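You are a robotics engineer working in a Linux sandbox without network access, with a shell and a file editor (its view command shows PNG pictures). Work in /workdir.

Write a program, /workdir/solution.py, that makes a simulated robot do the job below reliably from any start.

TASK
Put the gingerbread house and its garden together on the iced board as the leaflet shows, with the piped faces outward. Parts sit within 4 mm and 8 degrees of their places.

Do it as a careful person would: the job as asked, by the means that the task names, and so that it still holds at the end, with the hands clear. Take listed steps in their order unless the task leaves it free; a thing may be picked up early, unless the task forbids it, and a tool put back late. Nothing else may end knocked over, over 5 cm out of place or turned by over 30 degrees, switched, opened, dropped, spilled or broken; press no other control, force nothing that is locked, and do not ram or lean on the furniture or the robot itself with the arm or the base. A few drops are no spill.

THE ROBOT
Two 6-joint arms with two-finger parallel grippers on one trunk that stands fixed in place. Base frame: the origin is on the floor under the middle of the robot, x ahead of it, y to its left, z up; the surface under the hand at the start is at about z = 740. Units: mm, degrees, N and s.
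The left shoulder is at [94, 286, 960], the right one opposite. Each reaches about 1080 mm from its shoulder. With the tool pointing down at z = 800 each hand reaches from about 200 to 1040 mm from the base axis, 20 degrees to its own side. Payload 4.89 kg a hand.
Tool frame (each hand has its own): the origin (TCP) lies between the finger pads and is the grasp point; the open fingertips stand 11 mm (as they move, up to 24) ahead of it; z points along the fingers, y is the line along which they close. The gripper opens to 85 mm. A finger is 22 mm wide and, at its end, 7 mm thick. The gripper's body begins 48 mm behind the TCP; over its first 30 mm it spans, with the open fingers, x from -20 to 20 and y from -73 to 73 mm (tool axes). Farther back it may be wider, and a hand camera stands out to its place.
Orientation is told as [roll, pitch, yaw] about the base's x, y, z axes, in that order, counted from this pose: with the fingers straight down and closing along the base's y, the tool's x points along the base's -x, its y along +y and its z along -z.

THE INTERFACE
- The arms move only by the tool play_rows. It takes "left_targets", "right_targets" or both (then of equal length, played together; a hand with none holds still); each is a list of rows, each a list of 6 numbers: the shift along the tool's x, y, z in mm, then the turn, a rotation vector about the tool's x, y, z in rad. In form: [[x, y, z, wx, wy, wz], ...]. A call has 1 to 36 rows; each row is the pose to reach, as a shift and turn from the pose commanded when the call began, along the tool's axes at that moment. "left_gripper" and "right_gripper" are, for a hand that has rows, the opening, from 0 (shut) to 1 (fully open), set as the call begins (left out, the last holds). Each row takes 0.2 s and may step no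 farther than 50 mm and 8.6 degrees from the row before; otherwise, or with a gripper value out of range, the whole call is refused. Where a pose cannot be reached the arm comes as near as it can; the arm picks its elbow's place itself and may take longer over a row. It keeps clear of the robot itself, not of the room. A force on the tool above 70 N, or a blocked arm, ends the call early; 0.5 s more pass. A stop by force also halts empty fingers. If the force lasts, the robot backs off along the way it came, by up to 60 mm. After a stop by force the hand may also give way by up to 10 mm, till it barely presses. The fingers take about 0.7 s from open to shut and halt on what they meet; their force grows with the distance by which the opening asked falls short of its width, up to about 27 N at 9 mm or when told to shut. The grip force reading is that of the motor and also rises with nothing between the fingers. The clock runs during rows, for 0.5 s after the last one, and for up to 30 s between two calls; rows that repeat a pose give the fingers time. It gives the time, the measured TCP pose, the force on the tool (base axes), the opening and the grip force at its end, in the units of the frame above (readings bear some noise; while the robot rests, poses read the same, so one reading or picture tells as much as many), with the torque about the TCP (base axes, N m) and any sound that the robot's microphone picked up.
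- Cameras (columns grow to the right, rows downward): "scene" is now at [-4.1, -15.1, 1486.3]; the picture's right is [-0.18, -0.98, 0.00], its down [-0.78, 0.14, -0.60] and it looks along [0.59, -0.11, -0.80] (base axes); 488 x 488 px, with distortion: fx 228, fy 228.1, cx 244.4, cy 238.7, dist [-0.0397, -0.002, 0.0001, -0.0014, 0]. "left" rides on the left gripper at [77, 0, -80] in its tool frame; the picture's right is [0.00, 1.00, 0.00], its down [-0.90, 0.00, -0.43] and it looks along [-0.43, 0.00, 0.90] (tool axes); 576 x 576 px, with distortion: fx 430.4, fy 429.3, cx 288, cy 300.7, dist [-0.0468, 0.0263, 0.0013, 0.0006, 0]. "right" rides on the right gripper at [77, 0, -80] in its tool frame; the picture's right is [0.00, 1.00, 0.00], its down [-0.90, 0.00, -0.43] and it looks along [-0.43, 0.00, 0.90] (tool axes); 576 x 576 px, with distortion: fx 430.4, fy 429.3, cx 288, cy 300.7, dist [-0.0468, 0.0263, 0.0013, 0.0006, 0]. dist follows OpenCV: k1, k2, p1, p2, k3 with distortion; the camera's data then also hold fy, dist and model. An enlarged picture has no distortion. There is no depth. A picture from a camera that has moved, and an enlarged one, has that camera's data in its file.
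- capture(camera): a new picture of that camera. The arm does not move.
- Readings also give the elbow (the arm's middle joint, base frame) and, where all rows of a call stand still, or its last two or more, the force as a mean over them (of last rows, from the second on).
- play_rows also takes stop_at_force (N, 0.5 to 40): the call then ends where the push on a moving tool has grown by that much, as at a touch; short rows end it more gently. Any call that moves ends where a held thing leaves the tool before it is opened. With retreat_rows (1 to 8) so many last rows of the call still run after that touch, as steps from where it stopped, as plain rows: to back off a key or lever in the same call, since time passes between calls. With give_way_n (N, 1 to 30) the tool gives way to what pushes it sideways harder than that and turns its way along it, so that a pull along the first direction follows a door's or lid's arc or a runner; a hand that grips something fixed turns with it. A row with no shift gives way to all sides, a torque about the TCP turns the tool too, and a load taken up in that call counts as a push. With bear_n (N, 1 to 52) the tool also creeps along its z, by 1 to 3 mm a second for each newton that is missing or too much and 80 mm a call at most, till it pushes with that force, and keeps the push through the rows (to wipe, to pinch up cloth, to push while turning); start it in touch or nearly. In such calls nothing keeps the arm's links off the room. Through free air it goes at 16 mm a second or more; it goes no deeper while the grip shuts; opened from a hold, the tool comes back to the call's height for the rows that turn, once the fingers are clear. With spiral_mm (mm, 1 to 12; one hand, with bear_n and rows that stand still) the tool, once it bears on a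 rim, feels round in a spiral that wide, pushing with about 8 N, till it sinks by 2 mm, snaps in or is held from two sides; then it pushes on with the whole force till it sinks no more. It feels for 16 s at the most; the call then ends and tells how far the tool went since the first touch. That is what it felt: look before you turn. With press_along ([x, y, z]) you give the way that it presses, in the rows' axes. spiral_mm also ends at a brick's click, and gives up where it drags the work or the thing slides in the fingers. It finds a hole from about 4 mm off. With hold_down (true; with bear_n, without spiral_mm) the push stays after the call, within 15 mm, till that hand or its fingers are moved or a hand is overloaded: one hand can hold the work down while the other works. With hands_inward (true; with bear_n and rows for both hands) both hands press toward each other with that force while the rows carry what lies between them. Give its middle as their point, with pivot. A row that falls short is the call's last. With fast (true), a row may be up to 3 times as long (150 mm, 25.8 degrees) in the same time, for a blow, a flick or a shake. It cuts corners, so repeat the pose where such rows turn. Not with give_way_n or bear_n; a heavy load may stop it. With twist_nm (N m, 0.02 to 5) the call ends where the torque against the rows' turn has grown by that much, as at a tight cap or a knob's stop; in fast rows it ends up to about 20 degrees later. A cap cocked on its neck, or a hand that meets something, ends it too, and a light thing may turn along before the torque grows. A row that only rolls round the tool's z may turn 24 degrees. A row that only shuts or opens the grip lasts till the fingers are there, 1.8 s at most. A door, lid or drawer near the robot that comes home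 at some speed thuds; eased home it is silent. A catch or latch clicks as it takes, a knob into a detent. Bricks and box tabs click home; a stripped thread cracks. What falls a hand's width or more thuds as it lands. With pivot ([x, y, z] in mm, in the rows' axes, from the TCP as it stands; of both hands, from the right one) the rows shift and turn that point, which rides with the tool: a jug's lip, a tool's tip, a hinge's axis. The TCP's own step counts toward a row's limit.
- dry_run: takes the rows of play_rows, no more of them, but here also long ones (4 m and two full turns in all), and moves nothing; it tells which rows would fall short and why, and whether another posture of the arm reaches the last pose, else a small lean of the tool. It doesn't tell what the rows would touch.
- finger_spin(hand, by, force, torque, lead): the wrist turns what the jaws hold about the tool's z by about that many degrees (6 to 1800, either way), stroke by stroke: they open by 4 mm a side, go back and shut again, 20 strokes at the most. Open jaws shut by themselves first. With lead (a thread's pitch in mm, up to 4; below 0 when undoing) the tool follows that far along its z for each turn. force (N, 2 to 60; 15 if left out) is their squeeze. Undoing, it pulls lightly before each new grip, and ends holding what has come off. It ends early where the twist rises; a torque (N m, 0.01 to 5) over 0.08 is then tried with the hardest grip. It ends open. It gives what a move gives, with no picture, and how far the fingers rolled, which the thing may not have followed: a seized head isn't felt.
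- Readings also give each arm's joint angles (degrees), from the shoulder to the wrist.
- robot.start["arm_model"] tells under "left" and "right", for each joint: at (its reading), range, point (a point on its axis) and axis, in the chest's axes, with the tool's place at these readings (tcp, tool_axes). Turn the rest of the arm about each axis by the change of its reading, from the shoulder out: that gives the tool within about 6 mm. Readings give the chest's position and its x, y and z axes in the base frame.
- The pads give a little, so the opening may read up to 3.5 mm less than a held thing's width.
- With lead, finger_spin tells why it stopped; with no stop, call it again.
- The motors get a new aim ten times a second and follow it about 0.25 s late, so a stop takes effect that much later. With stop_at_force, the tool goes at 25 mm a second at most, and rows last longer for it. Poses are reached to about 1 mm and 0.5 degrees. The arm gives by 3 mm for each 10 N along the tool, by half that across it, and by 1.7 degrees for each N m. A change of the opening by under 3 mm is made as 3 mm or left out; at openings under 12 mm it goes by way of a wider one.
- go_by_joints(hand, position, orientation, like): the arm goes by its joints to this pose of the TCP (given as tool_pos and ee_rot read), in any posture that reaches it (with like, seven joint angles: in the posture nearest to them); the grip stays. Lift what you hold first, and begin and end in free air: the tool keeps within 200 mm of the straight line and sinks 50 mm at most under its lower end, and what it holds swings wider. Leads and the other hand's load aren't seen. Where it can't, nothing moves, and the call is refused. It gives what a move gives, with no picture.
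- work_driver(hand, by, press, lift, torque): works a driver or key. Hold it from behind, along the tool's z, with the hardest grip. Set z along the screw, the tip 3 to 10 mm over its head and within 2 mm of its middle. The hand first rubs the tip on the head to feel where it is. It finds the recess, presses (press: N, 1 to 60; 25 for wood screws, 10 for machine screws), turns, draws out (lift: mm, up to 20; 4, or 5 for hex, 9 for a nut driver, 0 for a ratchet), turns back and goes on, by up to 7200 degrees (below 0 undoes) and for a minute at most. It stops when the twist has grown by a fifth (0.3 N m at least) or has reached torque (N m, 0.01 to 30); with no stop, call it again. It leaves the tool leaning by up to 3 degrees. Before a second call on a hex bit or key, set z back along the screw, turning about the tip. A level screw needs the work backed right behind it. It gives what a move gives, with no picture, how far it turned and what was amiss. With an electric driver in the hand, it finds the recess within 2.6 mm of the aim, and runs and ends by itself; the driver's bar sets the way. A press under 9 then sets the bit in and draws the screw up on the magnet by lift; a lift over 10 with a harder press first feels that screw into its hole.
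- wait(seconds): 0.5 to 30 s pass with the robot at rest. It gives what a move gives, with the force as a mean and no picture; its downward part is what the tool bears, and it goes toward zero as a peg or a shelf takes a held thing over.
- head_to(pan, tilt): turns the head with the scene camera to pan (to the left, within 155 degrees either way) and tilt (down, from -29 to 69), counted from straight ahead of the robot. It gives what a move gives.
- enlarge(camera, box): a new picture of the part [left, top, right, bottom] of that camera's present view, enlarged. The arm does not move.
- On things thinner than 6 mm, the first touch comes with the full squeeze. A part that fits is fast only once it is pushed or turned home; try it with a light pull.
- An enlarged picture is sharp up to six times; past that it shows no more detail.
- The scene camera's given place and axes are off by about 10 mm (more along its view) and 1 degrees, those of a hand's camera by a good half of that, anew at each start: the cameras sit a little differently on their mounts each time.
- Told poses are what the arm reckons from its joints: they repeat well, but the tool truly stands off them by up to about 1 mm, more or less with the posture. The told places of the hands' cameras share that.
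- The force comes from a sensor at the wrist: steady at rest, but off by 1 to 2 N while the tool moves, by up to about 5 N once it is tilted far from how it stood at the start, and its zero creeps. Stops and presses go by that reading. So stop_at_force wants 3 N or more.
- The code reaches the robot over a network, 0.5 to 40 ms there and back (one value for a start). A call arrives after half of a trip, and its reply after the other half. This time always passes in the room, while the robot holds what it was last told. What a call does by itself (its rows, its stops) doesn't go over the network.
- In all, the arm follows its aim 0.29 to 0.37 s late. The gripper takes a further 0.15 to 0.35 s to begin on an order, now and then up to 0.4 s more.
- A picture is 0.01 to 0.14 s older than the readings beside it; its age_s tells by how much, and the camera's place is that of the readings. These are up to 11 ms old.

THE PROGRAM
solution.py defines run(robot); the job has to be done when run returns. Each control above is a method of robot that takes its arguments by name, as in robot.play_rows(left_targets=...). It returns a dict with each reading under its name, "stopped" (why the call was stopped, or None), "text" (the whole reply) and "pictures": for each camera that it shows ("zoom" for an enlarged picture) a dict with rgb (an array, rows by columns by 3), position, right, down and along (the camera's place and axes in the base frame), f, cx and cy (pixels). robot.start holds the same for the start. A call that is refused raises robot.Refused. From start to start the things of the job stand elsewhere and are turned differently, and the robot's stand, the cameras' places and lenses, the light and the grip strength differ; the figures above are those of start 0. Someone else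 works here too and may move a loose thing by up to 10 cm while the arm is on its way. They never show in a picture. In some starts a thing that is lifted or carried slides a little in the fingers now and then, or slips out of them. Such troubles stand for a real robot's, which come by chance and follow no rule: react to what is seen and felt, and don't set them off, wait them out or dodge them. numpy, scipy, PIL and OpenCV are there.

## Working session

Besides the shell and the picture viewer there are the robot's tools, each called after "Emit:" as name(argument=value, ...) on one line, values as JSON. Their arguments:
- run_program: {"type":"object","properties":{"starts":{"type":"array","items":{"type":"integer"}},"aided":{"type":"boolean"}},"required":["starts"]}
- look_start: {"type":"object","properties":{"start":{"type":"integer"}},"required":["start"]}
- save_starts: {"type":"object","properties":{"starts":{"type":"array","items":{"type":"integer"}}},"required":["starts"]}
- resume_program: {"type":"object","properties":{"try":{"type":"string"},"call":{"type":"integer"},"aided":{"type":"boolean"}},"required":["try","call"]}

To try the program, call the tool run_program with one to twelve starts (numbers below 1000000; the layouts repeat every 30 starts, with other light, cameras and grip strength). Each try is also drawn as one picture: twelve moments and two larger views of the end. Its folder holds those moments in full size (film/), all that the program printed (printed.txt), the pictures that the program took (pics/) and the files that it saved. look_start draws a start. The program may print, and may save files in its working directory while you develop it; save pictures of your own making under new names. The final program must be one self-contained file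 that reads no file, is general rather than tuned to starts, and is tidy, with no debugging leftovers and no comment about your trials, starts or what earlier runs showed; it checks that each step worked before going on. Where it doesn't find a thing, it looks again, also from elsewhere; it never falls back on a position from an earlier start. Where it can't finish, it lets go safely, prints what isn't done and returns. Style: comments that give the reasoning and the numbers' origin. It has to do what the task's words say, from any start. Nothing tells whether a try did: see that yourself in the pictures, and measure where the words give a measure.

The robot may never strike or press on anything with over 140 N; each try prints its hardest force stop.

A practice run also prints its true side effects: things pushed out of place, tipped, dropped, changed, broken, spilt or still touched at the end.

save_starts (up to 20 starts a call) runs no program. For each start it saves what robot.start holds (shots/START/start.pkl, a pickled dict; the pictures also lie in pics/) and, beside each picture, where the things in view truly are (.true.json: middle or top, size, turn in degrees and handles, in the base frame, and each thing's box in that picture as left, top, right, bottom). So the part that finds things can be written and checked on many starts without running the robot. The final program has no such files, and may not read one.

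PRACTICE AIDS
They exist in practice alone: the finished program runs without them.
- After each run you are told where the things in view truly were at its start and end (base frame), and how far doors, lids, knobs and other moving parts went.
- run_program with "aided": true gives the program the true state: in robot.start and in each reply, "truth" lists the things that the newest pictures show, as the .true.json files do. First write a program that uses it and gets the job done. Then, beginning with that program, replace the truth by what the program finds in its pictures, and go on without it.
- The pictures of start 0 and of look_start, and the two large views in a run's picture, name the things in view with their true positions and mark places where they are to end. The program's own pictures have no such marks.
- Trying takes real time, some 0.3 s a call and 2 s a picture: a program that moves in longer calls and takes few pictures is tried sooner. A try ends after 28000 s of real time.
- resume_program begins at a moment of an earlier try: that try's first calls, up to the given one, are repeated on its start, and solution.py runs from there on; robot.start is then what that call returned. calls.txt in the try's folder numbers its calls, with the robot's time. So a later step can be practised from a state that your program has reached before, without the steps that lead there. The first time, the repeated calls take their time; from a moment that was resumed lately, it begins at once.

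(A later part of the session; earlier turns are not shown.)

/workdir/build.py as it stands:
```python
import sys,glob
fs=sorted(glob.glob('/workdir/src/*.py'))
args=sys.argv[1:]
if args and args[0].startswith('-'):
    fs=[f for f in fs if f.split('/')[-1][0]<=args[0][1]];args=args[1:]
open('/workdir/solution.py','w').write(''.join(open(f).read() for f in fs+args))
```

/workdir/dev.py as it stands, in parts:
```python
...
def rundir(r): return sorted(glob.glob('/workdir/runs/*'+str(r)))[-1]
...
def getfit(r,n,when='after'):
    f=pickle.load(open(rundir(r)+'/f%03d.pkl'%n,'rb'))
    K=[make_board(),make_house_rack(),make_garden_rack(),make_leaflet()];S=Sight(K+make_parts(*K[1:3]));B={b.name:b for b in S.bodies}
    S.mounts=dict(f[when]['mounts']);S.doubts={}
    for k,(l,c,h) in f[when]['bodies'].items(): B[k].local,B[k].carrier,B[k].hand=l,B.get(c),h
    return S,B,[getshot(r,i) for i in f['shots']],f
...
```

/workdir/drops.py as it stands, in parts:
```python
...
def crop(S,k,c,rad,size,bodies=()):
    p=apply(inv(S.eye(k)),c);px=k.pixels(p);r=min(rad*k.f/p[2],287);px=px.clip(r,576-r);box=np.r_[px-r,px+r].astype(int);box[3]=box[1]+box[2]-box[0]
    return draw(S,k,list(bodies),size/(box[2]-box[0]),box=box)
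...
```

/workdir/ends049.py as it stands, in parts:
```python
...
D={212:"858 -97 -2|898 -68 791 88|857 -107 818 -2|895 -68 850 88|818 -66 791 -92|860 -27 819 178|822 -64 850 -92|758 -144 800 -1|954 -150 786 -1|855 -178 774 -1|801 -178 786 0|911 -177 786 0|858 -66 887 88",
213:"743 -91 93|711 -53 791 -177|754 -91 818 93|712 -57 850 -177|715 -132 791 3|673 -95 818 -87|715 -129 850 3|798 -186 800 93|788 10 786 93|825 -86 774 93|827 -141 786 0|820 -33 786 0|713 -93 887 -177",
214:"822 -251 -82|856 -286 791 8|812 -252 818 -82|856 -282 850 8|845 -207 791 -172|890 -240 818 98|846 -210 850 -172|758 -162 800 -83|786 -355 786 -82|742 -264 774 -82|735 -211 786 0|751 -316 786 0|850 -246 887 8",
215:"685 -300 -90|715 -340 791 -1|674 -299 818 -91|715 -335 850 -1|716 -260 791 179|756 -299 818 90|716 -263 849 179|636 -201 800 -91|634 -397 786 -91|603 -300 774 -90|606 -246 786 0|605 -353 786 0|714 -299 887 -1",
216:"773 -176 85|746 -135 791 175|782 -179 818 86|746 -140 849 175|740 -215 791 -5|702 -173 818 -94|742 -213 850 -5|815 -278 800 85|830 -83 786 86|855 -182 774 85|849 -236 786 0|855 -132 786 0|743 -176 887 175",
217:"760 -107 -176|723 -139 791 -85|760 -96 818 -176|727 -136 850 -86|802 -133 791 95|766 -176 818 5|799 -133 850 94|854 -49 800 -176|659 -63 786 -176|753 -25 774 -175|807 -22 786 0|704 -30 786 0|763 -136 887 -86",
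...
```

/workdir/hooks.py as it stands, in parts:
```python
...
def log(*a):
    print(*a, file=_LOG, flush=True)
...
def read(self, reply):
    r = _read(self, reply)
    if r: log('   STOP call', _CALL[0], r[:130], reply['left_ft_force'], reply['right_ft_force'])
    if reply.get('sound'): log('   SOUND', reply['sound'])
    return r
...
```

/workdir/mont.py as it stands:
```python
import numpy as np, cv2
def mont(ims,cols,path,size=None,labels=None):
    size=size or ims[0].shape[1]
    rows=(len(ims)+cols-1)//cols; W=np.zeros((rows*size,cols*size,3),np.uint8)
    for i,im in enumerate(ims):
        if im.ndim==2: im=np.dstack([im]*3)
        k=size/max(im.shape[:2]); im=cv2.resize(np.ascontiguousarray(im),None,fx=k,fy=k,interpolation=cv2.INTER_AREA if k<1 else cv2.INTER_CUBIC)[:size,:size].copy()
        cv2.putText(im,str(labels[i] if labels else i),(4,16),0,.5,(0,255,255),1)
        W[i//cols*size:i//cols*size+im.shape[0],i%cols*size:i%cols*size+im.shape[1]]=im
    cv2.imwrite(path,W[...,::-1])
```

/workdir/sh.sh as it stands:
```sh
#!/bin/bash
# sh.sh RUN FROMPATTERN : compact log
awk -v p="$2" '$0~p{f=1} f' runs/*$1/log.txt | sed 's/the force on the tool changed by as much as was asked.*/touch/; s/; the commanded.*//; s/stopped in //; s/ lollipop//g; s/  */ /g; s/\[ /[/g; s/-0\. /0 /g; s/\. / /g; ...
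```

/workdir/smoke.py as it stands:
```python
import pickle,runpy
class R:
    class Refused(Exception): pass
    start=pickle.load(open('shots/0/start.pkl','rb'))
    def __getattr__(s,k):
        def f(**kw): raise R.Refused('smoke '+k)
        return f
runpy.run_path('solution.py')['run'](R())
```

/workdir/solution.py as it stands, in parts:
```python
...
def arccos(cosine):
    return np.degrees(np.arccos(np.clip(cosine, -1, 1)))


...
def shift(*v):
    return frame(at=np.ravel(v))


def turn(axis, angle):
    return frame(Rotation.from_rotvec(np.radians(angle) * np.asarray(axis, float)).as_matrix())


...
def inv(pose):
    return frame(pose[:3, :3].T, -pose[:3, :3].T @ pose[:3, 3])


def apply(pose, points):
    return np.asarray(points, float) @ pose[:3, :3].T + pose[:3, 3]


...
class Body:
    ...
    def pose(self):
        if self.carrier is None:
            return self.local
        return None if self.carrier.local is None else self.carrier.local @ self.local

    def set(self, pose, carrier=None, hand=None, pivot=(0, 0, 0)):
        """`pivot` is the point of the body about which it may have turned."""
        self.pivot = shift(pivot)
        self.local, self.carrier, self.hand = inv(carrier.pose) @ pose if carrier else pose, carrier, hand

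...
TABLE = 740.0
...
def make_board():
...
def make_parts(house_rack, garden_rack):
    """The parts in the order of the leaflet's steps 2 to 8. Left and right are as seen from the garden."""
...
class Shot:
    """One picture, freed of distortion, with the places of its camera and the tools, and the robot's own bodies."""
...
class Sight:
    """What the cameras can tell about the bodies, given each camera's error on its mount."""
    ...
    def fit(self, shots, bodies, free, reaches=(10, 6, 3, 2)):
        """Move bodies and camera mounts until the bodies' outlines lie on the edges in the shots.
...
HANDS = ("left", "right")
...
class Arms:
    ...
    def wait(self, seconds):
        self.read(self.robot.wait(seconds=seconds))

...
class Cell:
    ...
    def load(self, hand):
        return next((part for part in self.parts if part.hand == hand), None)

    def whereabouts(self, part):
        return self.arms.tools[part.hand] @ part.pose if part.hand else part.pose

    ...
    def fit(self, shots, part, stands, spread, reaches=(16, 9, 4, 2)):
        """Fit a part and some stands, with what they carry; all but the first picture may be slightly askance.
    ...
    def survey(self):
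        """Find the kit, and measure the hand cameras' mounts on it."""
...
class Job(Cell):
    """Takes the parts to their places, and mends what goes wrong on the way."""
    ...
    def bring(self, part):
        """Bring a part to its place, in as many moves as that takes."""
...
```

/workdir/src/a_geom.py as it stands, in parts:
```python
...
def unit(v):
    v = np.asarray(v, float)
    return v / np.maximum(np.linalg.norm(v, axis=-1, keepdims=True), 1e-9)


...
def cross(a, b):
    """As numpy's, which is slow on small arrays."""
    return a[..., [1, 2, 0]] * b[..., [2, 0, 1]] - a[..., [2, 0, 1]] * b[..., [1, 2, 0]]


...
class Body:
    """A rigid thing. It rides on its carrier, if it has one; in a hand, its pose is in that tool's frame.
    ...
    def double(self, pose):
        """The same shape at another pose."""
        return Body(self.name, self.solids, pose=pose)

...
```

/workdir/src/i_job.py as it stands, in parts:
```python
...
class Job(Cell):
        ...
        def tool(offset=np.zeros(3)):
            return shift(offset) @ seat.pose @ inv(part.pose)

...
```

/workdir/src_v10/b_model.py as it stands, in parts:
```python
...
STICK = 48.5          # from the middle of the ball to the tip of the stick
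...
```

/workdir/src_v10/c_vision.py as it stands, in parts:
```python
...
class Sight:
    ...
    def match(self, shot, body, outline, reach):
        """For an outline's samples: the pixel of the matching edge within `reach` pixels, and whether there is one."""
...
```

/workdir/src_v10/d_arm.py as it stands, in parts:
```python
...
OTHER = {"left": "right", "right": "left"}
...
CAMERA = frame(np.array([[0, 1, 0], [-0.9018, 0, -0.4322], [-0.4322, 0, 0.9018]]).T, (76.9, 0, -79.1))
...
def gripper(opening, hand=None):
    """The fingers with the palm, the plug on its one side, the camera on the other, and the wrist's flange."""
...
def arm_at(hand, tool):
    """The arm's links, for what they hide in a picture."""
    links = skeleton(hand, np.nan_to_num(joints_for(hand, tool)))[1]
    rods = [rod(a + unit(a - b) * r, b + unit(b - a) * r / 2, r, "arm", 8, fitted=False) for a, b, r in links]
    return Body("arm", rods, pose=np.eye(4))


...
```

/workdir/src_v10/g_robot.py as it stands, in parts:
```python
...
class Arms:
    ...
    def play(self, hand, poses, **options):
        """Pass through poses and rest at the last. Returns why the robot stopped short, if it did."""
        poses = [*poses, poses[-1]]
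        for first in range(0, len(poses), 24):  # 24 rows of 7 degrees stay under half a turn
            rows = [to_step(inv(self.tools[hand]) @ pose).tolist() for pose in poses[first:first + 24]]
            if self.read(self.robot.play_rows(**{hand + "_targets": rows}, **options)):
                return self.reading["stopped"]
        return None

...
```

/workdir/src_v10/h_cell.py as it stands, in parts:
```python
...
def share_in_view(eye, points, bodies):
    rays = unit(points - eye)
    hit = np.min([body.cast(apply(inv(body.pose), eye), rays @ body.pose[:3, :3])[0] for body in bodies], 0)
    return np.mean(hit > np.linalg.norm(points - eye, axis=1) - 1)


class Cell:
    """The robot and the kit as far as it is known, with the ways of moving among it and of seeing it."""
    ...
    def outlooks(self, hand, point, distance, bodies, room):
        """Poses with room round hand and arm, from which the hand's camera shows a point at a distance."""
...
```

```bash
cd /workdir && export OMP_NUM_THREADS=1 && cat > comp.py <<'EOF'
from ends049 import *
P=make_parts(None,None);order=[0,2,4,1,3,5,7,8,9,10,11,6]
print('    ','|'.join('%-14s'%P[i].name[:14] for i in (0,1,2,3,4,5,6,7,9)))
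for s,t in D.items():
    r=[list(map(float,x.split())) for x in t.split('|')];B=shift(*r[0][:2],TABLE)@turn(Z,r[0][2]);o={}
    for i,v in zip(order,r[1:]): o[i]=apply(inv(B),v[:3])-apply(P[i].place,P[i].middle)
    print(s,'','|'.join('%4.1f %4.1f %4.1f'%tuple(o[i]) for i in (0,1,2,3,4,5,6,7,9)))
print(apply(P[4].place,P[4].middle)+Z*740,apply(P[6].place,P[6].middle)+Z*740)
EOF
python3 comp.py; cat > m2.py <<'EOF'
import json,glob,sys,runpy,numpy as np
from PIL import Image
G=runpy.run_path('solution.py');globals().update({k:v for k,v in G.items() if k[0]!='_'})
def house(d,bx,by,yaw,n=40):
    fs=sorted(glob.glob(d+'/pics/*.png'));shots=[]
    for f in fs[-3:]:
        j=json.load(open(f[:-4]+'.json'));j['rgb']=np.array(Image.open(f).convert('RGB'));cam=f[:-4].split('_')[-1]
        if cam in HANDS: shots.append(Shot(cam,j))
    board=make_board();board.set(shift(bx,by,TABLE)@turn(Z,yaw));P=make_parts(None,None)
    for p in P: p.set(board.pose@p.place,board)
    S=Sight([board]+P);cams={s.camera:S.doubts[s.camera] for s in shots}
    S.fit(shots,[board]+P[:10],{board:(1,1,.3,0,0,.5),**cams},(14,8,4,2))
    sh=S.fit(shots,[board]+P[:10],{board:(1,1,.3,0,0,.5),**cams,**{p:(2,2,1,1,1,1) for p in P[:10]}},(6,4,3,2,2))
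    print(d[-3:],'%.2f'%sh[board],'|'.join('%4.1f %4.1f %4.1f'%tuple(apply(inv(board.pose)@p.pose,p.middle)-apply(p.place,p.middle)) for p in [P[i] for i in (0,1,2,3,4,5,6,7,9)]))
house('runs/049_start216',773,-176,85);house('runs/049_start217',760,-107,-176)
EOF
python3 m2.py
```

```text
     right wall    |left wall     |door gable    |window gable  |right roof    |left roof     |candy stick   |tall tree     |fence         
212  -1.0  0.4  0.0|-1.1 -0.4  0.0|-0.7 -0.0 -0.4|-0.4  0.0  0.6|-0.7  0.3  0.9|-0.5  1.7  0.9|-1.1  1.0  1.0|-0.3 -0.5  0.0|-0.2  0.9  0.0
213  -0.4 -0.0  0.0| 0.5  0.1  0.0|-0.6 -1.0 -0.4|-0.3  0.1 -0.4|-1.1 -0.8  0.9| 0.1 -0.0  0.9|-0.4  0.1  1.0| 0.3  0.0  0.0| 0.7 -0.1  0.0
214  -0.6 -1.2  0.0|-0.4 -1.1  0.0|-0.4 -0.0 -0.4|-1.4 -1.1 -0.4|-1.2 -0.6  0.9|-0.6 -0.5  0.9|-1.1 -1.6  1.0| 1.0 -1.0  0.0| 1.7  1.0  0.0
215   0.0  0.0  0.0| 0.0  1.0  0.0|-1.0 -1.0 -0.4|-1.0  1.0 -0.4|-1.6  0.0  0.9|-0.4  1.0 -0.1|-1.0 -1.0  1.0|-1.0  1.0  0.0|-0.0  0.0  0.0
216  -1.5  0.5  0.0|-1.7 -0.5  0.0|-2.2  0.8 -0.4|-3.2  1.0 -0.4|-3.1  0.0 -0.1|-2.9 -2.3  0.9|-2.6 -0.1  1.0| 0.0 -0.7  0.0| 1.2 -0.2  0.0
217  -0.9 -0.7  0.0|-0.1 -1.1  0.0|-0.8 -1.0 -0.4|-1.2 -0.7 -0.4|-1.7 -3.4  0.9|-0.5 -1.3  0.9|-1.0 -0.9  1.0| 0.2 -1.3  0.0| 1.3 -0.3  0.0
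218   0.6 -0.4  0.0| 0.2  0.6  0.0|-1.1 -0.1 -0.4|-0.1  0.3 -0.4|-1.0 -1.8  0.9|-0.0 -1.1 -0.1|-0.5 -0.9  1.0|-0.0  0.3  0.0| 1.2 -0.2  0.0
219  -0.7  0.3  0.0|-0.7  0.0  0.0|-1.2 -0.1 -0.4|-0.5 -0.4  0.6|-2.1 -1.3  0.9|-0.9  0.1  0.9|-0.9 -0.3  1.0| 0.4 -1.3  0.0| 0.6 -0.2  0.0
220   0.1 -0.1  0.0|-0.3 -0.9  0.0| 1.0 -0.8 -0.4| 0.2 -0.3 -0.4| 0.7  0.2  0.9| 1.3 -0.7  0.9| 0.3 -0.2  1.0| 0.2 -0.9  0.0|-0.1 -0.5  0.0
221  -1.0 -0.2  0.0|-1.2  0.2  0.0|-1.3 -0.1 -0.4|-0.8 -0.9 -0.4|-1.6 -0.5  0.9|-0.5 -0.5  0.9|-1.2  1.0  1.0|-0.8 -0.0  0.0|-0.3 -0.2  0.0
222   0.0 -1.4 -0.0| 0.0 -0.6 -0.0|-1.3  0.0 -0.4|-0.6 -0.9 -0.4|-0.6 -1.2  0.9|-0.4 -0.7  0.9|-1.0  0.1  1.0|-0.8  0.4 -0.0|-0.9 -0.0 -0.0
223  -0.1  0.9  0.0|-0.2  0.3  0.0| 0.6  1.0 -0.4| 1.1  0.2 -0.4| 0.3  0.7 -0.1| 1.4  0.6  0.9| 0.8  1.1  1.0| 0.2  0.1  0.0| 0.7 -0.1  0.0
[ 36.62813127  30.         849.1216162 ] [  0.          30.         886.03259018]
216 0.76 -0.5  0.9 -0.1| 0.3  0.3 -0.0|-1.1  1.2 -0.0|-1.0  1.0 -0.1|-1.8  0.4 -0.2|-0.3 -1.2  1.2|-0.8  0.0  0.8| 0.8  1.4 -1.0| 1.5  0.1 -0.9
217 0.69 -0.3 -0.1  0.0|-0.3  0.1  0.0|-0.9  0.6  0.1|-0.9  0.2  0.0|-1.1 -2.1  0.6|-0.5  0.3  0.7|-0.7  0.4  1.3|-0.9  0.2 -0.7| 0.3  0.3 -1.4
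```

```bash
cd /workdir; for s in 215 223; do echo $s; ls runs/049_start$s/pics/*.png | xargs -n1 basename | sed 's/.png//; s/_right/r/; s/_left/l/; s/_zoom/z/; s/_scene/s/' | tr '\n' ' ' | sed -E 's/ [0-9]+z//g'; echo; done
```

```text
215
000l 000r 000s 006l 008l 011l 013r 016r 018r 022r 026r 029r 033r 037r 044l 047l 051l 056l 058l 068l 071l 075l 079l 082l 085l 091r 104r 111r 119r 124r 130r 143r 150r 158r 163r 169r 182r 189r 198r 203r 210r 221r 229r 237r 243r 252l 267l 274l 281l 286l 295r 307r 314r 321r 326r 333r 346r 354r 361r 366r 372r 387r 395r 402r 407r 416r 430r 438r 445r 450r 457r 471r 478r 485r 491r 498r 508r 517r 524r 531r 535r 542r 546r 554r 558r 565r 569r 575r 581r 587r 591r 593r 598l 600l 602l 604r 606r 608r 612r 615r 617r 621r 636r 641r 648r 655r 661r 671l 681l 687l 694l 701l 707l 715r 718r 720r 
223
000l 000r 000s 006l 008l 011l 013r 016r 018r 022r 026r 029r 033r 037r 043l 045l 049l 053l 057l 067r 069r 073r 078l 081l 084l 091r 100r 105r 112r 120r 126r 132r 145r 152r 159r 165r 171r 186r 193r 200r 206r 212r 225r 233r 241r 247r 252r 265r 271r 279r 285r 293l 307l 315l 322l 327l 338r 352r 359r 366r 371r 381l 395l 402l 409l 414l 424r 444l 446l 448l 450r 452r 454r 457r 459r 462r 465r 469r 481r 487l 491l 508l 515l 522l 527l 532l 546l 553l 560l 565l 573l 585l 592l 599l 604l 614r 629r 636r 644r 649r 657r 671r 678r 685r 690r 698r 711r 717r 724r 731r 737r 744r 756r 764r 771r 778r 784r 790r 794r 796r 
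```

```bash
cd /workdir && python3 - <<'EOF'
from PIL import Image,ImageDraw
import glob
L=[('215',n) for n in (569,581,587,591,612,617)]+[('223',n) for n in (424,457,465,469,481,487)]
W=Image.new('RGB',(330*4,330*3))
for i,(s,n) in enumerate(L):
    f=glob.glob('runs/049_start%s/pics/%03d_*.png'%(s,n))[0];c=Image.open(f).convert('RGB').resize((330,330),Image.LANCZOS)
    ImageDraw.Draw(c).text((3,3),'%s %d'%(s,n),fill=(0,0,255));W.paste(c,(330*(i%4),330*(i//4)))
W.save('/tmp/crop.png')
EOF
```

```text
(no output)
```

View /tmp/crop.png

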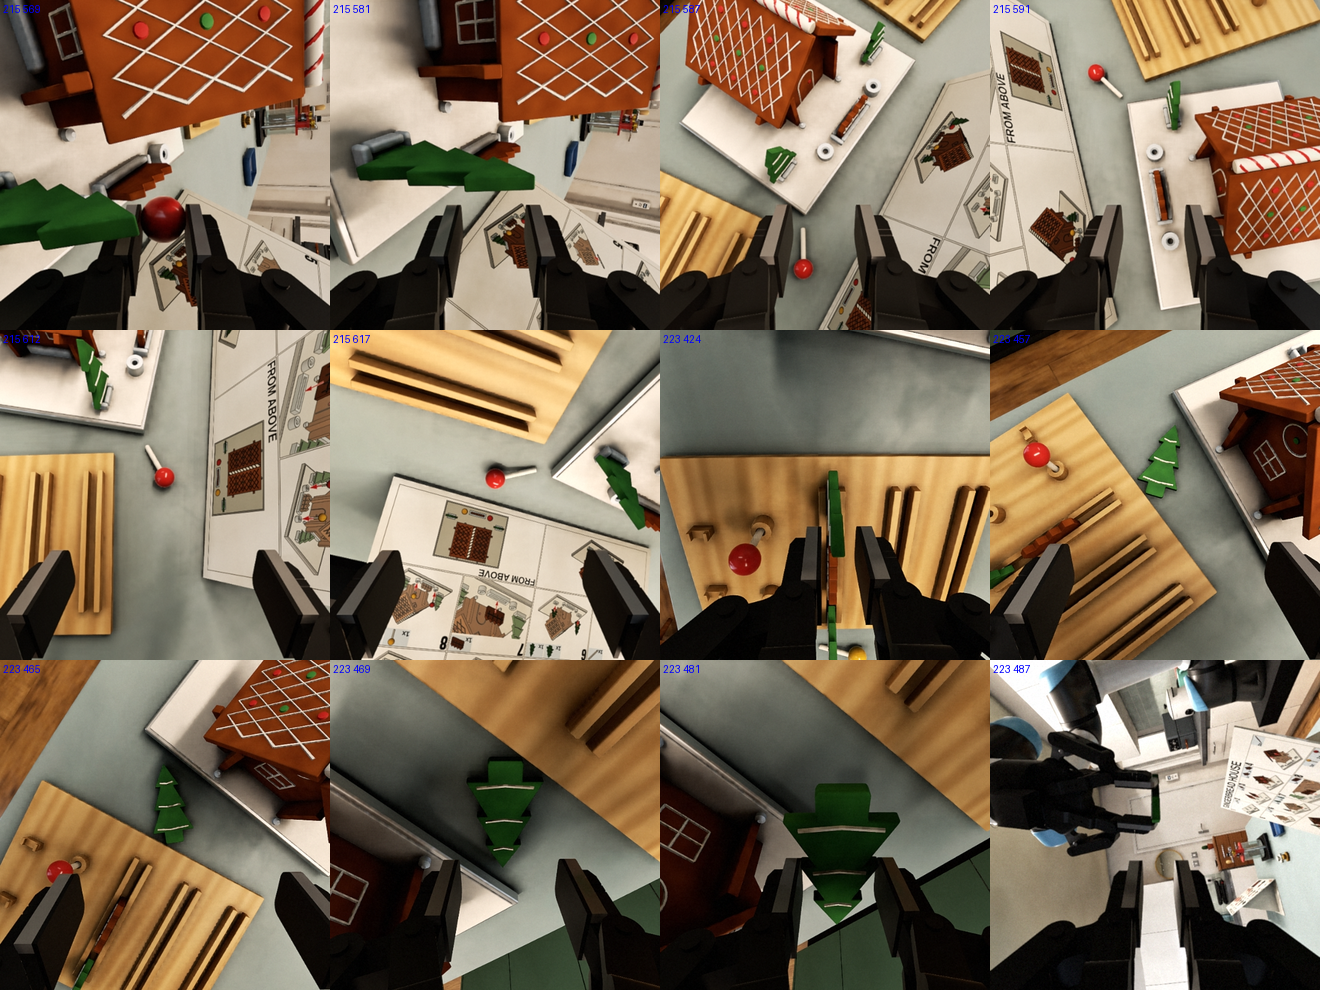

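```bash
cd /workdir && python3 - <<'EOF'
from PIL import Image,ImageDraw
import glob
N=[546,554,558,565,569,575]
W=Image.new('RGB',(270*6,270*3))
for i,n in enumerate(N):
  for k in range(3):
    f=glob.glob('runs/049_start215/pics/%03d_*.png'%(n+k))
    if not f: continue
    c=Image.open(f[0]).convert('RGB');w=c.size[0]
    c=c.crop((w*.2,w*.3,w*.8,w*.9) if k==0 else (w*.15,w*.15,w*.85,w*.85)).resize((270,270),Image.LANCZOS)
    ImageDraw.Draw(c).text((3,3),f[0].split('/')[-1],fill=(0,0,255));W.paste(c,(270*i,270*k))
W.save('/tmp/crop.png')
EOF
awk '$1>=500 && $1<=548{printf "%s %s %s; ",$1,$2,$4}' runs/049_start215/calls.txt | sed 's/play_rows/p/g; s/enlarge/e/g; s/capture/C/g'
```

```text
500 790.1 e; 501 790.1 e; 502 793.0 p; 503 794.1 p; 504 795.2 p; 505 796.8 p; 506 796.8 C; 507 796.9 e; 508 796.9 e; 509 799.5 p; 510 799.6 C; 511 799.6 e; 512 799.7 e; 513 802.2 p; 514 803.3 p; 515 804.4 p; 516 806.0 p; 517 806.0 C; 518 806.1 e; 519 806.2 e; 520 808.8 p; 521 808.8 C; 522 808.9 e; 523 809.0 e; 524 811.8 p; 525 812.9 p; 526 814.5 p; 527 814.6 C; 528 814.6 e; 529 814.7 e; 530 817.9 p; 531 819.3 p; 532 821.8 p; 533 821.9 C; 534 821.9 e; 535 822.0 e; 536 828.9 p; 537 830.6 p; 538 834.5 p; 539 834.6 C; 540 840.1 p; 541 843.0 p; 542 843.0 C; 543 847.8 p; 544 847.8 C; 545 856.7 p; 546 859.8 p; 547 861.7 p; 548 865.6 p; 
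```

View /tmp/crop.png

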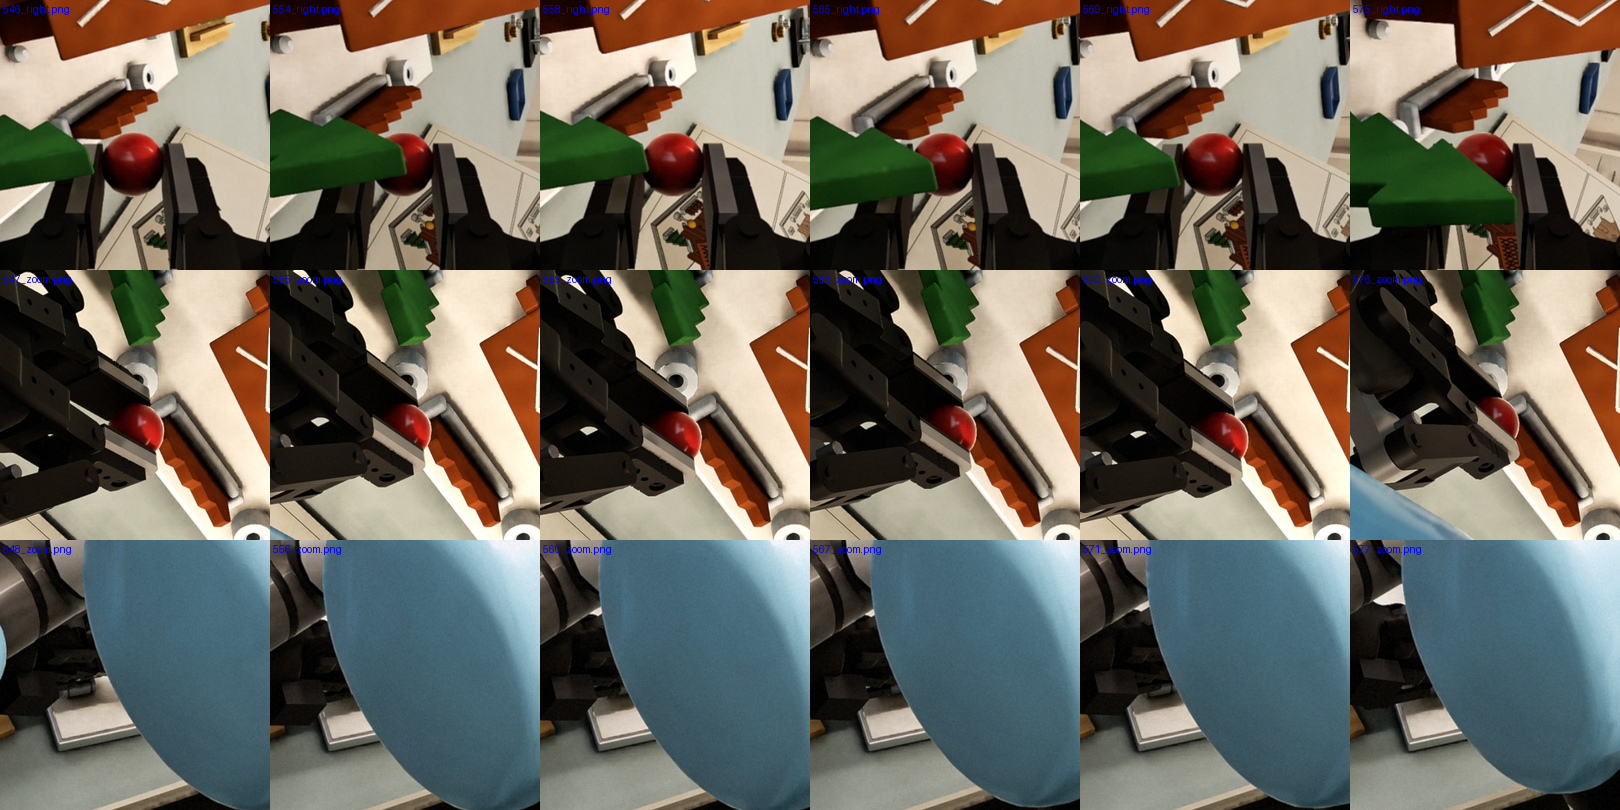

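```bash
cd /workdir && python3 - <<'EOF'
from PIL import Image,ImageDraw
import glob
N=[498,508,517,524,531,535]
W=Image.new('RGB',(270*6,270*2))
for i,n in enumerate(N):
  for k in range(2):
    f=glob.glob('runs/049_start215/pics/%03d_*.png'%(n+k))
    if not f: continue
    c=Image.open(f[0]).convert('RGB');w=c.size[0]
    c=c.crop((w*.15,w*.2,w*.85,w*.9) if k==0 else (w*.15,w*.15,w*.85,w*.85)).resize((270,270),Image.LANCZOS)
    ImageDraw.Draw(c).text((3,3),f[0].split('/')[-1],fill=(0,0,255));W.paste(c,(270*i,270*k))
W.save('/tmp/crop.png')
EOF
awk '$1>=462 && $1<=501{printf "%s %s %s; ",$1,$2,$4}' runs/049_start215/calls.txt | sed 's/play_rows/p/g; s/enlarge/e/g; s/capture/C/g'
```

```text
462 744.8 C; 463 744.8 e; 464 744.9 e; 465 747.2 p; 466 752.8 p; 467 755.9 p; 468 762.3 p; 469 764.9 p; 470 764.9 C; 471 765.0 e; 472 765.0 e; 473 768.2 p; 474 769.3 p; 475 770.4 p; 476 771.5 p; 477 771.5 C; 478 771.6 e; 479 771.6 e; 480 774.0 p; 481 775.0 p; 482 776.1 p; 483 777.8 p; 484 777.9 C; 485 777.9 e; 486 778.0 e; 487 780.3 p; 488 780.4 C; 489 780.5 e; 490 780.5 e; 491 783.4 p; 492 784.5 p; 493 785.5 p; 494 787.1 p; 495 787.2 C; 496 787.2 e; 497 787.3 e; 498 790.0 p; 499 790.0 C; 500 790.1 e; 501 790.1 e; 
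```

View /tmp/crop.png

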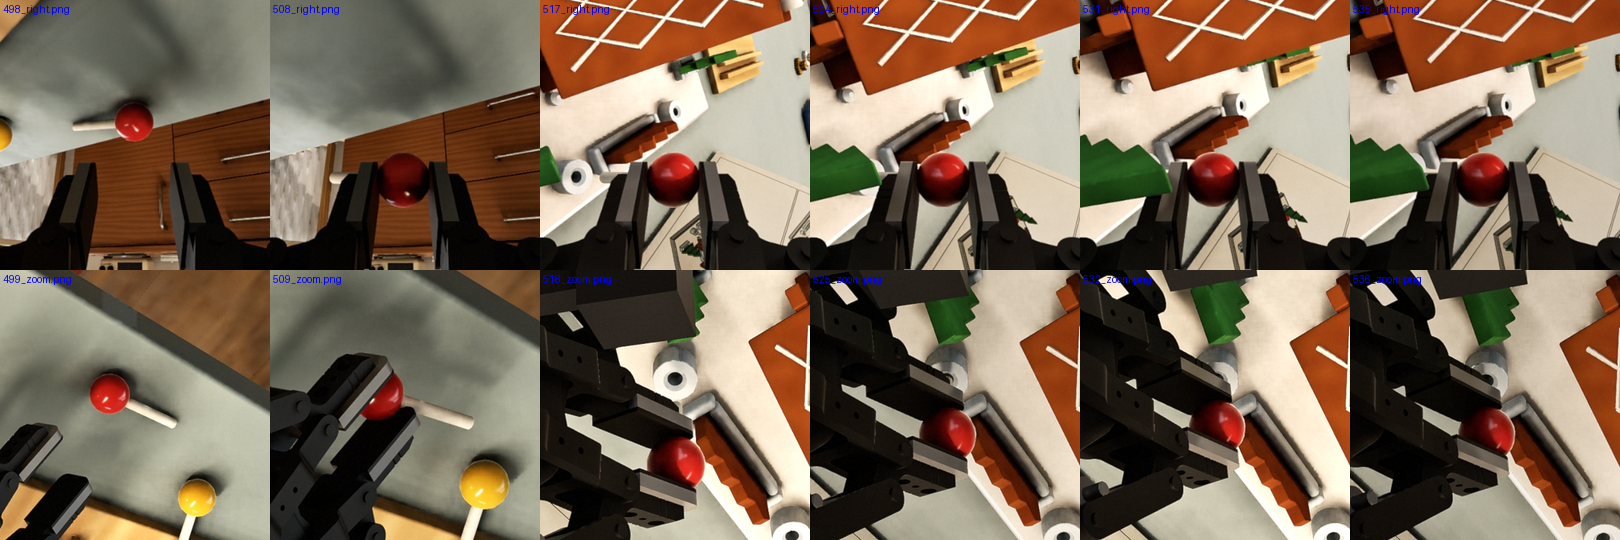

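```bash
cd /workdir; awk '$1>=440 && $1<=461{printf "%s %s %s; ",$1,$2,$4}' runs/049_start215/calls.txt | sed 's/play_rows/p/g; s/enlarge/e/g; s/capture/C/g'; cat > exp12.py <<'EOF'

def _build(self):
    for p in self.parts[:10]: p.local, p.carrier = p.place, self.board
    self.survey()
    for part in self.parts[10:]: self.bring(part)
Job.build = _build
_si = Job.sight_in
def sight_in(self, part, hand, stand=None, point=None):
    b = part.pose[:3, 2].copy(); _si(self, part, hand, stand, point)
    w = self.whereabouts(part); T = [t for t in _TRUTH[0] or [] if t['name'] == part.name]
    log('   SIGHT turned %.1f' % arccos(b @ part.pose[:3, 2]), 'tilt %.1f' % arccos(w[2, 2]), *[((apply(w, part.middle) - t['centre']).round(1), t['tilt']) for t in T])
Job.sight_in = sight_in
EOF
python3 build.py hooks.py exp12.py && python3 smoke.py | tail -1 | cut -c1-50
```

```text
440 712.6 C; 441 712.6 e; 442 712.7 e; 443 716.8 p; 444 719.6 p; 445 719.7 C; 446 719.8 e; 447 719.8 e; 448 723.8 p; 449 725.4 p; 450 731.0 p; 451 733.2 p; 452 733.3 C; 453 733.4 e; 454 733.4 e; 455 735.0 p; 456 737.7 p; 457 738.8 p; 458 739.9 p; 459 740.9 p; 460 742.6 p; 461 744.7 p; Not in place: right wall, left wall, door gable, w
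```

Emit:
resume_program(try="049_start215", call=447, aided=true)

```text
start 215: the program ran to its end; ended at 720 s after 0 calls; force stops 0; side effects: none; picture: runs/051_start215/film.png
truly, at the start (base frame, mm): iced cake board middle [685.0, -300.0, 755.0], turned -90.0 degrees; gingerbread wall middle [783.0, -563.0, 785.0], turned 84.0 degrees; door gable middle [664.0, -550.0, 812.0], turned 84.0 degrees; gingerbread roof middle [671.0, -24.0, 797.0], turned 101.0 degrees; gingerbread wall middle [724.0, -556.0, 785.0], turned 84.0 degrees; window gable middle [604.0, -544.0, 812.0], turned 84.0 degrees; gingerbread roof middle [612.0, -36.0, 797.0], turned 101.0 degrees; tall tree biscuit middle [743.0, -82.0, 794.0], turned 101.0 degrees; short tree biscuit middle [717.0, 56.0, 780.0], turned 101.0 degrees; gingerbread fence middle [730.0, -13.0, 768.0], turned 101.0 degrees; red lollipop middle [696.0, 163.0, 748.0], turned -89.0 degrees; yellow lollipop middle [773.0, 115.0, 752.0], turned -157.0 degrees; candy stick middle [843.0, 9.0, 765.0], turned 101.0 degrees; leaflet middle [412.0, -233.0, 873.0], turned 96.0 degrees; biscuit rack middle [730.0, -13.0, 752.0], turned 101.0 degrees; biscuit rack middle [694.0, -553.0, 751.0], turned 84.0 degrees
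truly, at the end (base frame, mm): iced cake board middle [685.0, -300.0, 755.0], turned -90.0 degrees; gingerbread wall middle [715.0, -340.0, 791.0], turned -1.0 degrees; door gable middle [674.0, -299.0, 818.0], turned -91.0 degrees; gingerbread roof middle [715.0, -335.0, 850.0], turned -1.0 degrees; gingerbread wall middle [716.0, -260.0, 791.0], turned 179.0 degrees; window gable middle [756.0, -299.0, 818.0], turned 90.0 degrees; gingerbread roof middle [716.0, -263.0, 849.0], turned 179.0 degrees; tall tree biscuit middle [636.0, -201.0, 800.0], turned -91.0 degrees; short tree biscuit middle [634.0, -397.0, 786.0], turned -91.0 degrees; gingerbread fence middle [603.0, -299.0, 774.0], turned -90.0 degrees; red lollipop middle [696.0, 163.0, 748.0], turned -89.0 degrees; yellow lollipop middle [773.0, 114.0, 752.0], turned -157.0 degrees; candy stick middle [714.0, -299.0, 887.0], turned -1.0 degrees; leaflet middle [412.0, -233.0, 873.0], turned 96.0 degrees; biscuit rack middle [694.0, -553.0, 751.0], turned 84.0 degrees; biscuit rack middle [730.0, -13.0, 752.0], turned 101.0 degrees
 in __init__
    self.cameras = {hand: inv(self.tools[hand]) @ self.lenses[hand].told for hand in HANDS}
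                                                  ~~~~~~~~~~~^^^^^^
KeyError: 'left'
```

```bash
cd /workdir && cat >> exp12.py <<'EOF'
_run2 = run
def run(robot):
    class R:
        start = dict(robot.wait(seconds=0.5), pictures={c: robot.capture(camera=c)['pictures'][c] for c in ('scene', 'left', 'right')})
        Refused = robot.Refused
        def __getattr__(s, k): return getattr(robot, k)
    _run2(R())
EOF
python3 build.py hooks.py exp12.py && python3 -c "import ast;ast.parse(open('/workdir/solution.py').read())"
```

```text
(no output)
```

Emit:
resume_program(try="049_start215", call=447, aided=true)

```text
start 215: the program ran to its end; ended at 1067 s after 162 calls; force stops 0; side effects: none; picture: runs/052_start215/film.png
truly, at the start (base frame, mm): iced cake board middle [685.0, -300.0, 755.0], turned -90.0 degrees; gingerbread wall middle [783.0, -563.0, 785.0], turned 84.0 degrees; door gable middle [664.0, -550.0, 812.0], turned 84.0 degrees; gingerbread roof middle [671.0, -24.0, 797.0], turned 101.0 degrees; gingerbread wall middle [724.0, -556.0, 785.0], turned 84.0 degrees; window gable middle [604.0, -544.0, 812.0], turned 84.0 degrees; gingerbread roof middle [612.0, -36.0, 797.0], turned 101.0 degrees; tall tree biscuit middle [743.0, -82.0, 794.0], turned 101.0 degrees; short tree biscuit middle [717.0, 56.0, 780.0], turned 101.0 degrees; gingerbread fence middle [730.0, -13.0, 768.0], turned 101.0 degrees; red lollipop middle [696.0, 163.0, 748.0], turned -89.0 degrees; yellow lollipop middle [773.0, 115.0, 752.0], turned -157.0 degrees; candy stick middle [843.0, 9.0, 765.0], turned 101.0 degrees; leaflet middle [412.0, -233.0, 873.0], turned 96.0 degrees; biscuit rack middle [730.0, -13.0, 752.0], turned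 101.0 degrees; biscuit rack middle [694.0, -553.0, 751.0], turned 84.0 degrees
truly, at the end (base frame, mm): iced cake board middle [685.0, -300.0, 755.0], turned -90.0 degrees; gingerbread wall middle [715.0, -340.0, 791.0], turned -1.0 degrees; door gable middle [674.0, -299.0, 818.0], turned -91.0 degrees; gingerbread roof middle [715.0, -335.0, 850.0], turned -1.0 degrees; gingerbread wall middle [716.0, -260.0, 791.0], turned 179.0 degrees; window gable middle [756.0, -299.0, 818.0], turned 90.0 degrees; gingerbread roof middle [716.0, -263.0, 849.0], turned 179.0 degrees; tall tree biscuit middle [636.0, -201.0, 800.0], turned -91.0 degrees; short tree biscuit middle [634.0, -397.0, 786.0], turned -91.0 degrees; gingerbread fence middle [603.0, -299.0, 774.0], turned -90.0 degrees; red lollipop middle [606.0, -246.0, 786.0], turned 53.0 degrees; yellow lollipop middle [605.0, -353.0, 786.0], turned 28.0 degrees; candy stick middle [714.0, -299.0, 887.0], turned -1.0 degrees
The house and its garden are together.
```

```bash
cd /workdir; cp final_049.py solution.py; md5sum solution.py; ./sh.sh 052_start215 "^plan" 170 | grep -v "^ f[0-9]* s[0-9]* board" | head -70
```

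```text
c769516cb42cbc023fd379abf15a04b0  solution.py
plan call 65 red 
 cost 6.9 moves 1
take call 67 red ('right', 'last', 'tilt 37/55')
 f11 s24 red [0.2 0 0.2 0.9 0.4 0 ] 1.00;
 jaws 21.5 -> 22.4, 1.2 N
 f13 s27 red [-0.2 0 -0.1 0 0.4 0 ] 0.94;
 SIGHT turned 0.8 tilt 79.6 (array([-0.3, -0.5, -2.6]), 80)
put call 83 red ('right', 'last', 'tilt 37/55') red
 f15 s30 red [0 0.3 0.1 0.5 0.7 0 ] 0.80;
 SIGHT turned 0.6 tilt 0.6 (array([0.4, 1.6, 0.3]), 1)
 f17 s33 red [-0.1 0.2 0.1 0.4 -0.7 0 ] 0.83;
 SIGHT turned 1.4 tilt 1.5 (array([0.4, 1.4, -0.7]), 1)
 f19 s36 red [-0.1 0.1 0 0.1 -0.9 0 ] 0.74;
 SIGHT turned 2.6 tilt 2.4 (array([0.3, 1.8, 0.1]), 1)
check call 109 red 
 f21 s39 red [0 0 0 0.7 0.7 0 ] 0.79;
 => off [0.4 0.6 0.1 0.1 1.2 0 ] 0.09
plan call 111 yellow 
 cost 4.5 moves 1
take call 114 yellow ('left', 'last', 'tilt 58/34')
 f23 s42 yellow [0 0 0 0.6 -0.2 0 ] 0.98;
 jaws 21.5 -> 22.4, 1.0 N
 f25 s45 yellow [-0.1 0.1 0 0.3 0.7 0 ] 0.97;
 SIGHT turned 0.6 tilt 92.8 (array([0.2, 0.4, -0.3]), 92)
put call 131 yellow ('left', 'last', 'tilt 58/34') yellow
 f27 s48 yellow [0 0.1 0.2 -0.2 -0.5 0 ] 0.89;
 SIGHT turned 2.0 tilt 2.2 (array([-1.1, 0.9, -0.6]), 1)
 f29 s51 yellow [0 0.1 0 0.2 -0.7 0 ] 0.90;
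 SIGHT turned 1.4 tilt 1.8 (array([-1.5, 0.8, -0.1]), 2)
 f31 s54 yellow [0 0.1 0 0.7 0.1 0 ] 0.82;
 SIGHT turned 2.5 tilt 2.6 (array([-0.9, -0.5, -1.1]), 0)
check call 154 yellow 
 f33 s57 yellow [0 0 0 -1.7 0.9 0 ] 0.93;
 => off [1.6 -0.4 -0.5 -1.3 2.7 0 ] 0.26
real 412s
```

```bash
cd /workdir && export OMP_NUM_THREADS=1; sed -n 1,60p dev.py | cut -c1-220 | grep -n -A14 "def getfit"; grep -n "^ *idle\|^peer" runs/052_start215/log.txt
```

```text
41:def getfit(r,n,when='after'):
42-    f=pickle.load(open(rundir(r)+'/f%03d.pkl'%n,'rb'))
43-    K=[make_board(),make_house_rack(),make_garden_rack(),make_leaflet()];S=Sight(K+make_parts(*K[1:3]));B={b.name:b for b in S.bodies}
44-    S.mounts=dict(f[when]['mounts']);S.doubts={}
45-    for k,(l,c,h) in f[when]['bodies'].items(): B[k].local,B[k].carrier,B[k].hand=l,B.get(c),h
46-    return S,B,[getshot(r,i) for i in f['shots']],f
47-def deg(p): return to_step(p)*[1,1,1,57.3,57.3,57.3]
25:peer call 85 red lollipop 
26:   idle at [ 708. -100. 1050.]
51:peer call 133 yellow lollipop 
52:   idle at [ 508. -445. 1253.]
```

```bash
cd /workdir && export OMP_NUM_THREADS=1; cat > pe.py <<'EOF'
from dev import *
import re
def test(r):
    L=open(rundir(r)+'/log.txt').read().split('\n')
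    for i,l in enumerate(L):
        if not(l.startswith('peer') and 'lollipop' in l): continue
        m=[re.match(r'\s+fit (\d+) .*\] ((red|yellow) lollipop)',x) for x in L[i:i+12]];m=[x for x in m if x]
        if len(m)<2: continue
        S,B,shots,f=getfit(r,int(m[1][1]));p=B[m[1][2]]
        if not p.hand: continue
        hand=p.hand;idle=OTHER[hand];tool=shots[0].tools[hand];pose=tool@p.pose
        bodies=[b for b in S.bodies if b.pose is not None and not b.hand]+[gripper(22).double(tool),arm_at(hand,tool)]
        ball=Body('ball',p.solids[:1],pose=pose);mid=apply(pose,p.middle);own=unit(apply(tool,CAMERA[:3,3])-mid)
        stick=apply(pose,np.outer(np.linspace(18,STICK,12),-Z))
        def share(o): return share_in_view(apply(o,CAMERA[:3,3]),stick,bodies+[ball])
        def worth(o): return share(o)*np.linalg.norm(cross(unit(apply(o,CAMERA[:3,3])-mid),own))
        O=Cell.outlooks(None,idle,mid,400,bodies,70);W=sorted(map(worth,O))[::-1][:3]
        print(r[-3:],p.name[:3],'own %.2f'%share(tool),'idle share %.2f worth %.2f'%(share(shots[0].tools[idle]),worth(shots[0].tools[idle])),'best',np.round(W,2),len(O))
for r in sys.argv[1:]: test(r)
EOF
python3 pe.py 052_start215 $(cd runs; ls -d 048_start*)
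```

```text
215 red own 0.75 idle share 0.00 worth 0.00 best [0. 0. 0.] 4
215 yel own 1.00 idle share 0.00 worth 0.00 best [0.97 0.96 0.96] 33
200 red own 1.00 idle share 1.00 worth 0.98 best [0.98 0.92 0.16] 8
200 yel own 1.00 idle share 0.75 worth 0.75 best [0.95 0.87 0.75] 16
201 red own 1.00 idle share 0.17 worth 0.16 best [0.99 0.94 0.16] 8
201 red own 1.00 idle share 1.00 worth 0.99 best [0.99 0.94 0.16] 8
201 yel own 1.00 idle share 0.75 worth 0.75 best [0.97 0.9  0.75] 13
202 red own 1.00 idle share 0.83 worth 0.81 best [1.   0.98 0.91] 16
202 yel own 1.00 idle share 1.00 worth 0.62 best [0.93 0.83 0.82] 10
203 red own 1.00 idle share 1.00 worth 0.97 best [0.97 0.6  0.16] 6
203 yel own 1.00 idle share 1.00 worth 0.60 best [0.81 0.77 0.74] 7
204 red own 0.08 idle share 1.00 worth 1.00 best [1.   0.98 0.14] 8
204 yel own 1.00 idle share 0.25 worth 0.25 best [0.93 0.86 0.83] 19
205 red own 0.00 idle share 1.00 worth 0.96 best [0.99 0.96 0.96] 47
205 yel own 1.00 idle share 0.58 worth 0.57 best [0.99 0.96 0.96] 31
206 red own 1.00 idle share 0.17 worth 0.17 best [0.9  0.89 0.26] 7
206 yel own 1.00 idle share 1.00 worth 0.86 best [0.95 0.89 0.89] 12
207 red own 1.00 idle share 0.08 worth 0.07 best [0.8  0.75 0.49] 11
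207 yel own 1.00 idle share 1.00 worth 0.62 best [0.9  0.78 0.73] 7
207 yel own 1.00 idle share 0.00 worth 0.00 best [0.9  0.24 0.  ] 7
208 red own 1.00 idle share 1.00 worth 0.95 best [0.95 0.   0.  ] 4
208 yel own 0.92 idle share 1.00 worth 0.87 best [1.   0.98 0.98] 15
208 yel own 0.67 idle share 0.42 worth 0.29 best [0.55 0.47 0.31] 3
209 red own 0.00 idle share 1.00 worth 0.99 best [1.   0.99 0.  ] 8
209 yel own 1.00 idle share 0.17 worth 0.17 best [0.9  0.8  0.75] 19
210 red own 1.00 idle share 1.00 worth 0.85 best [0.94 0.85 0.85] 41
210 yel own 1.00 idle share 0.00 worth 0.00 best [0.86 0.79 0.78] 25
211 red own 0.00 idle share 0.92 worth 0.92 best [0.92 0.13 0.  ] 6
211 yel own 1.00 idle share 1.00 worth 0.71 best [0.94 0.86 0.83] 7
```

```bash
cd /workdir && python3 build.py && md5sum solution.py final_049.py && python3 smoke.py | tail -1 | cut -c1-40
```

```text
c769516cb42cbc023fd379abf15a04b0  solution.py
c769516cb42cbc023fd379abf15a04b0  final_049.py
Not in place: right wall, left wall, doo
```

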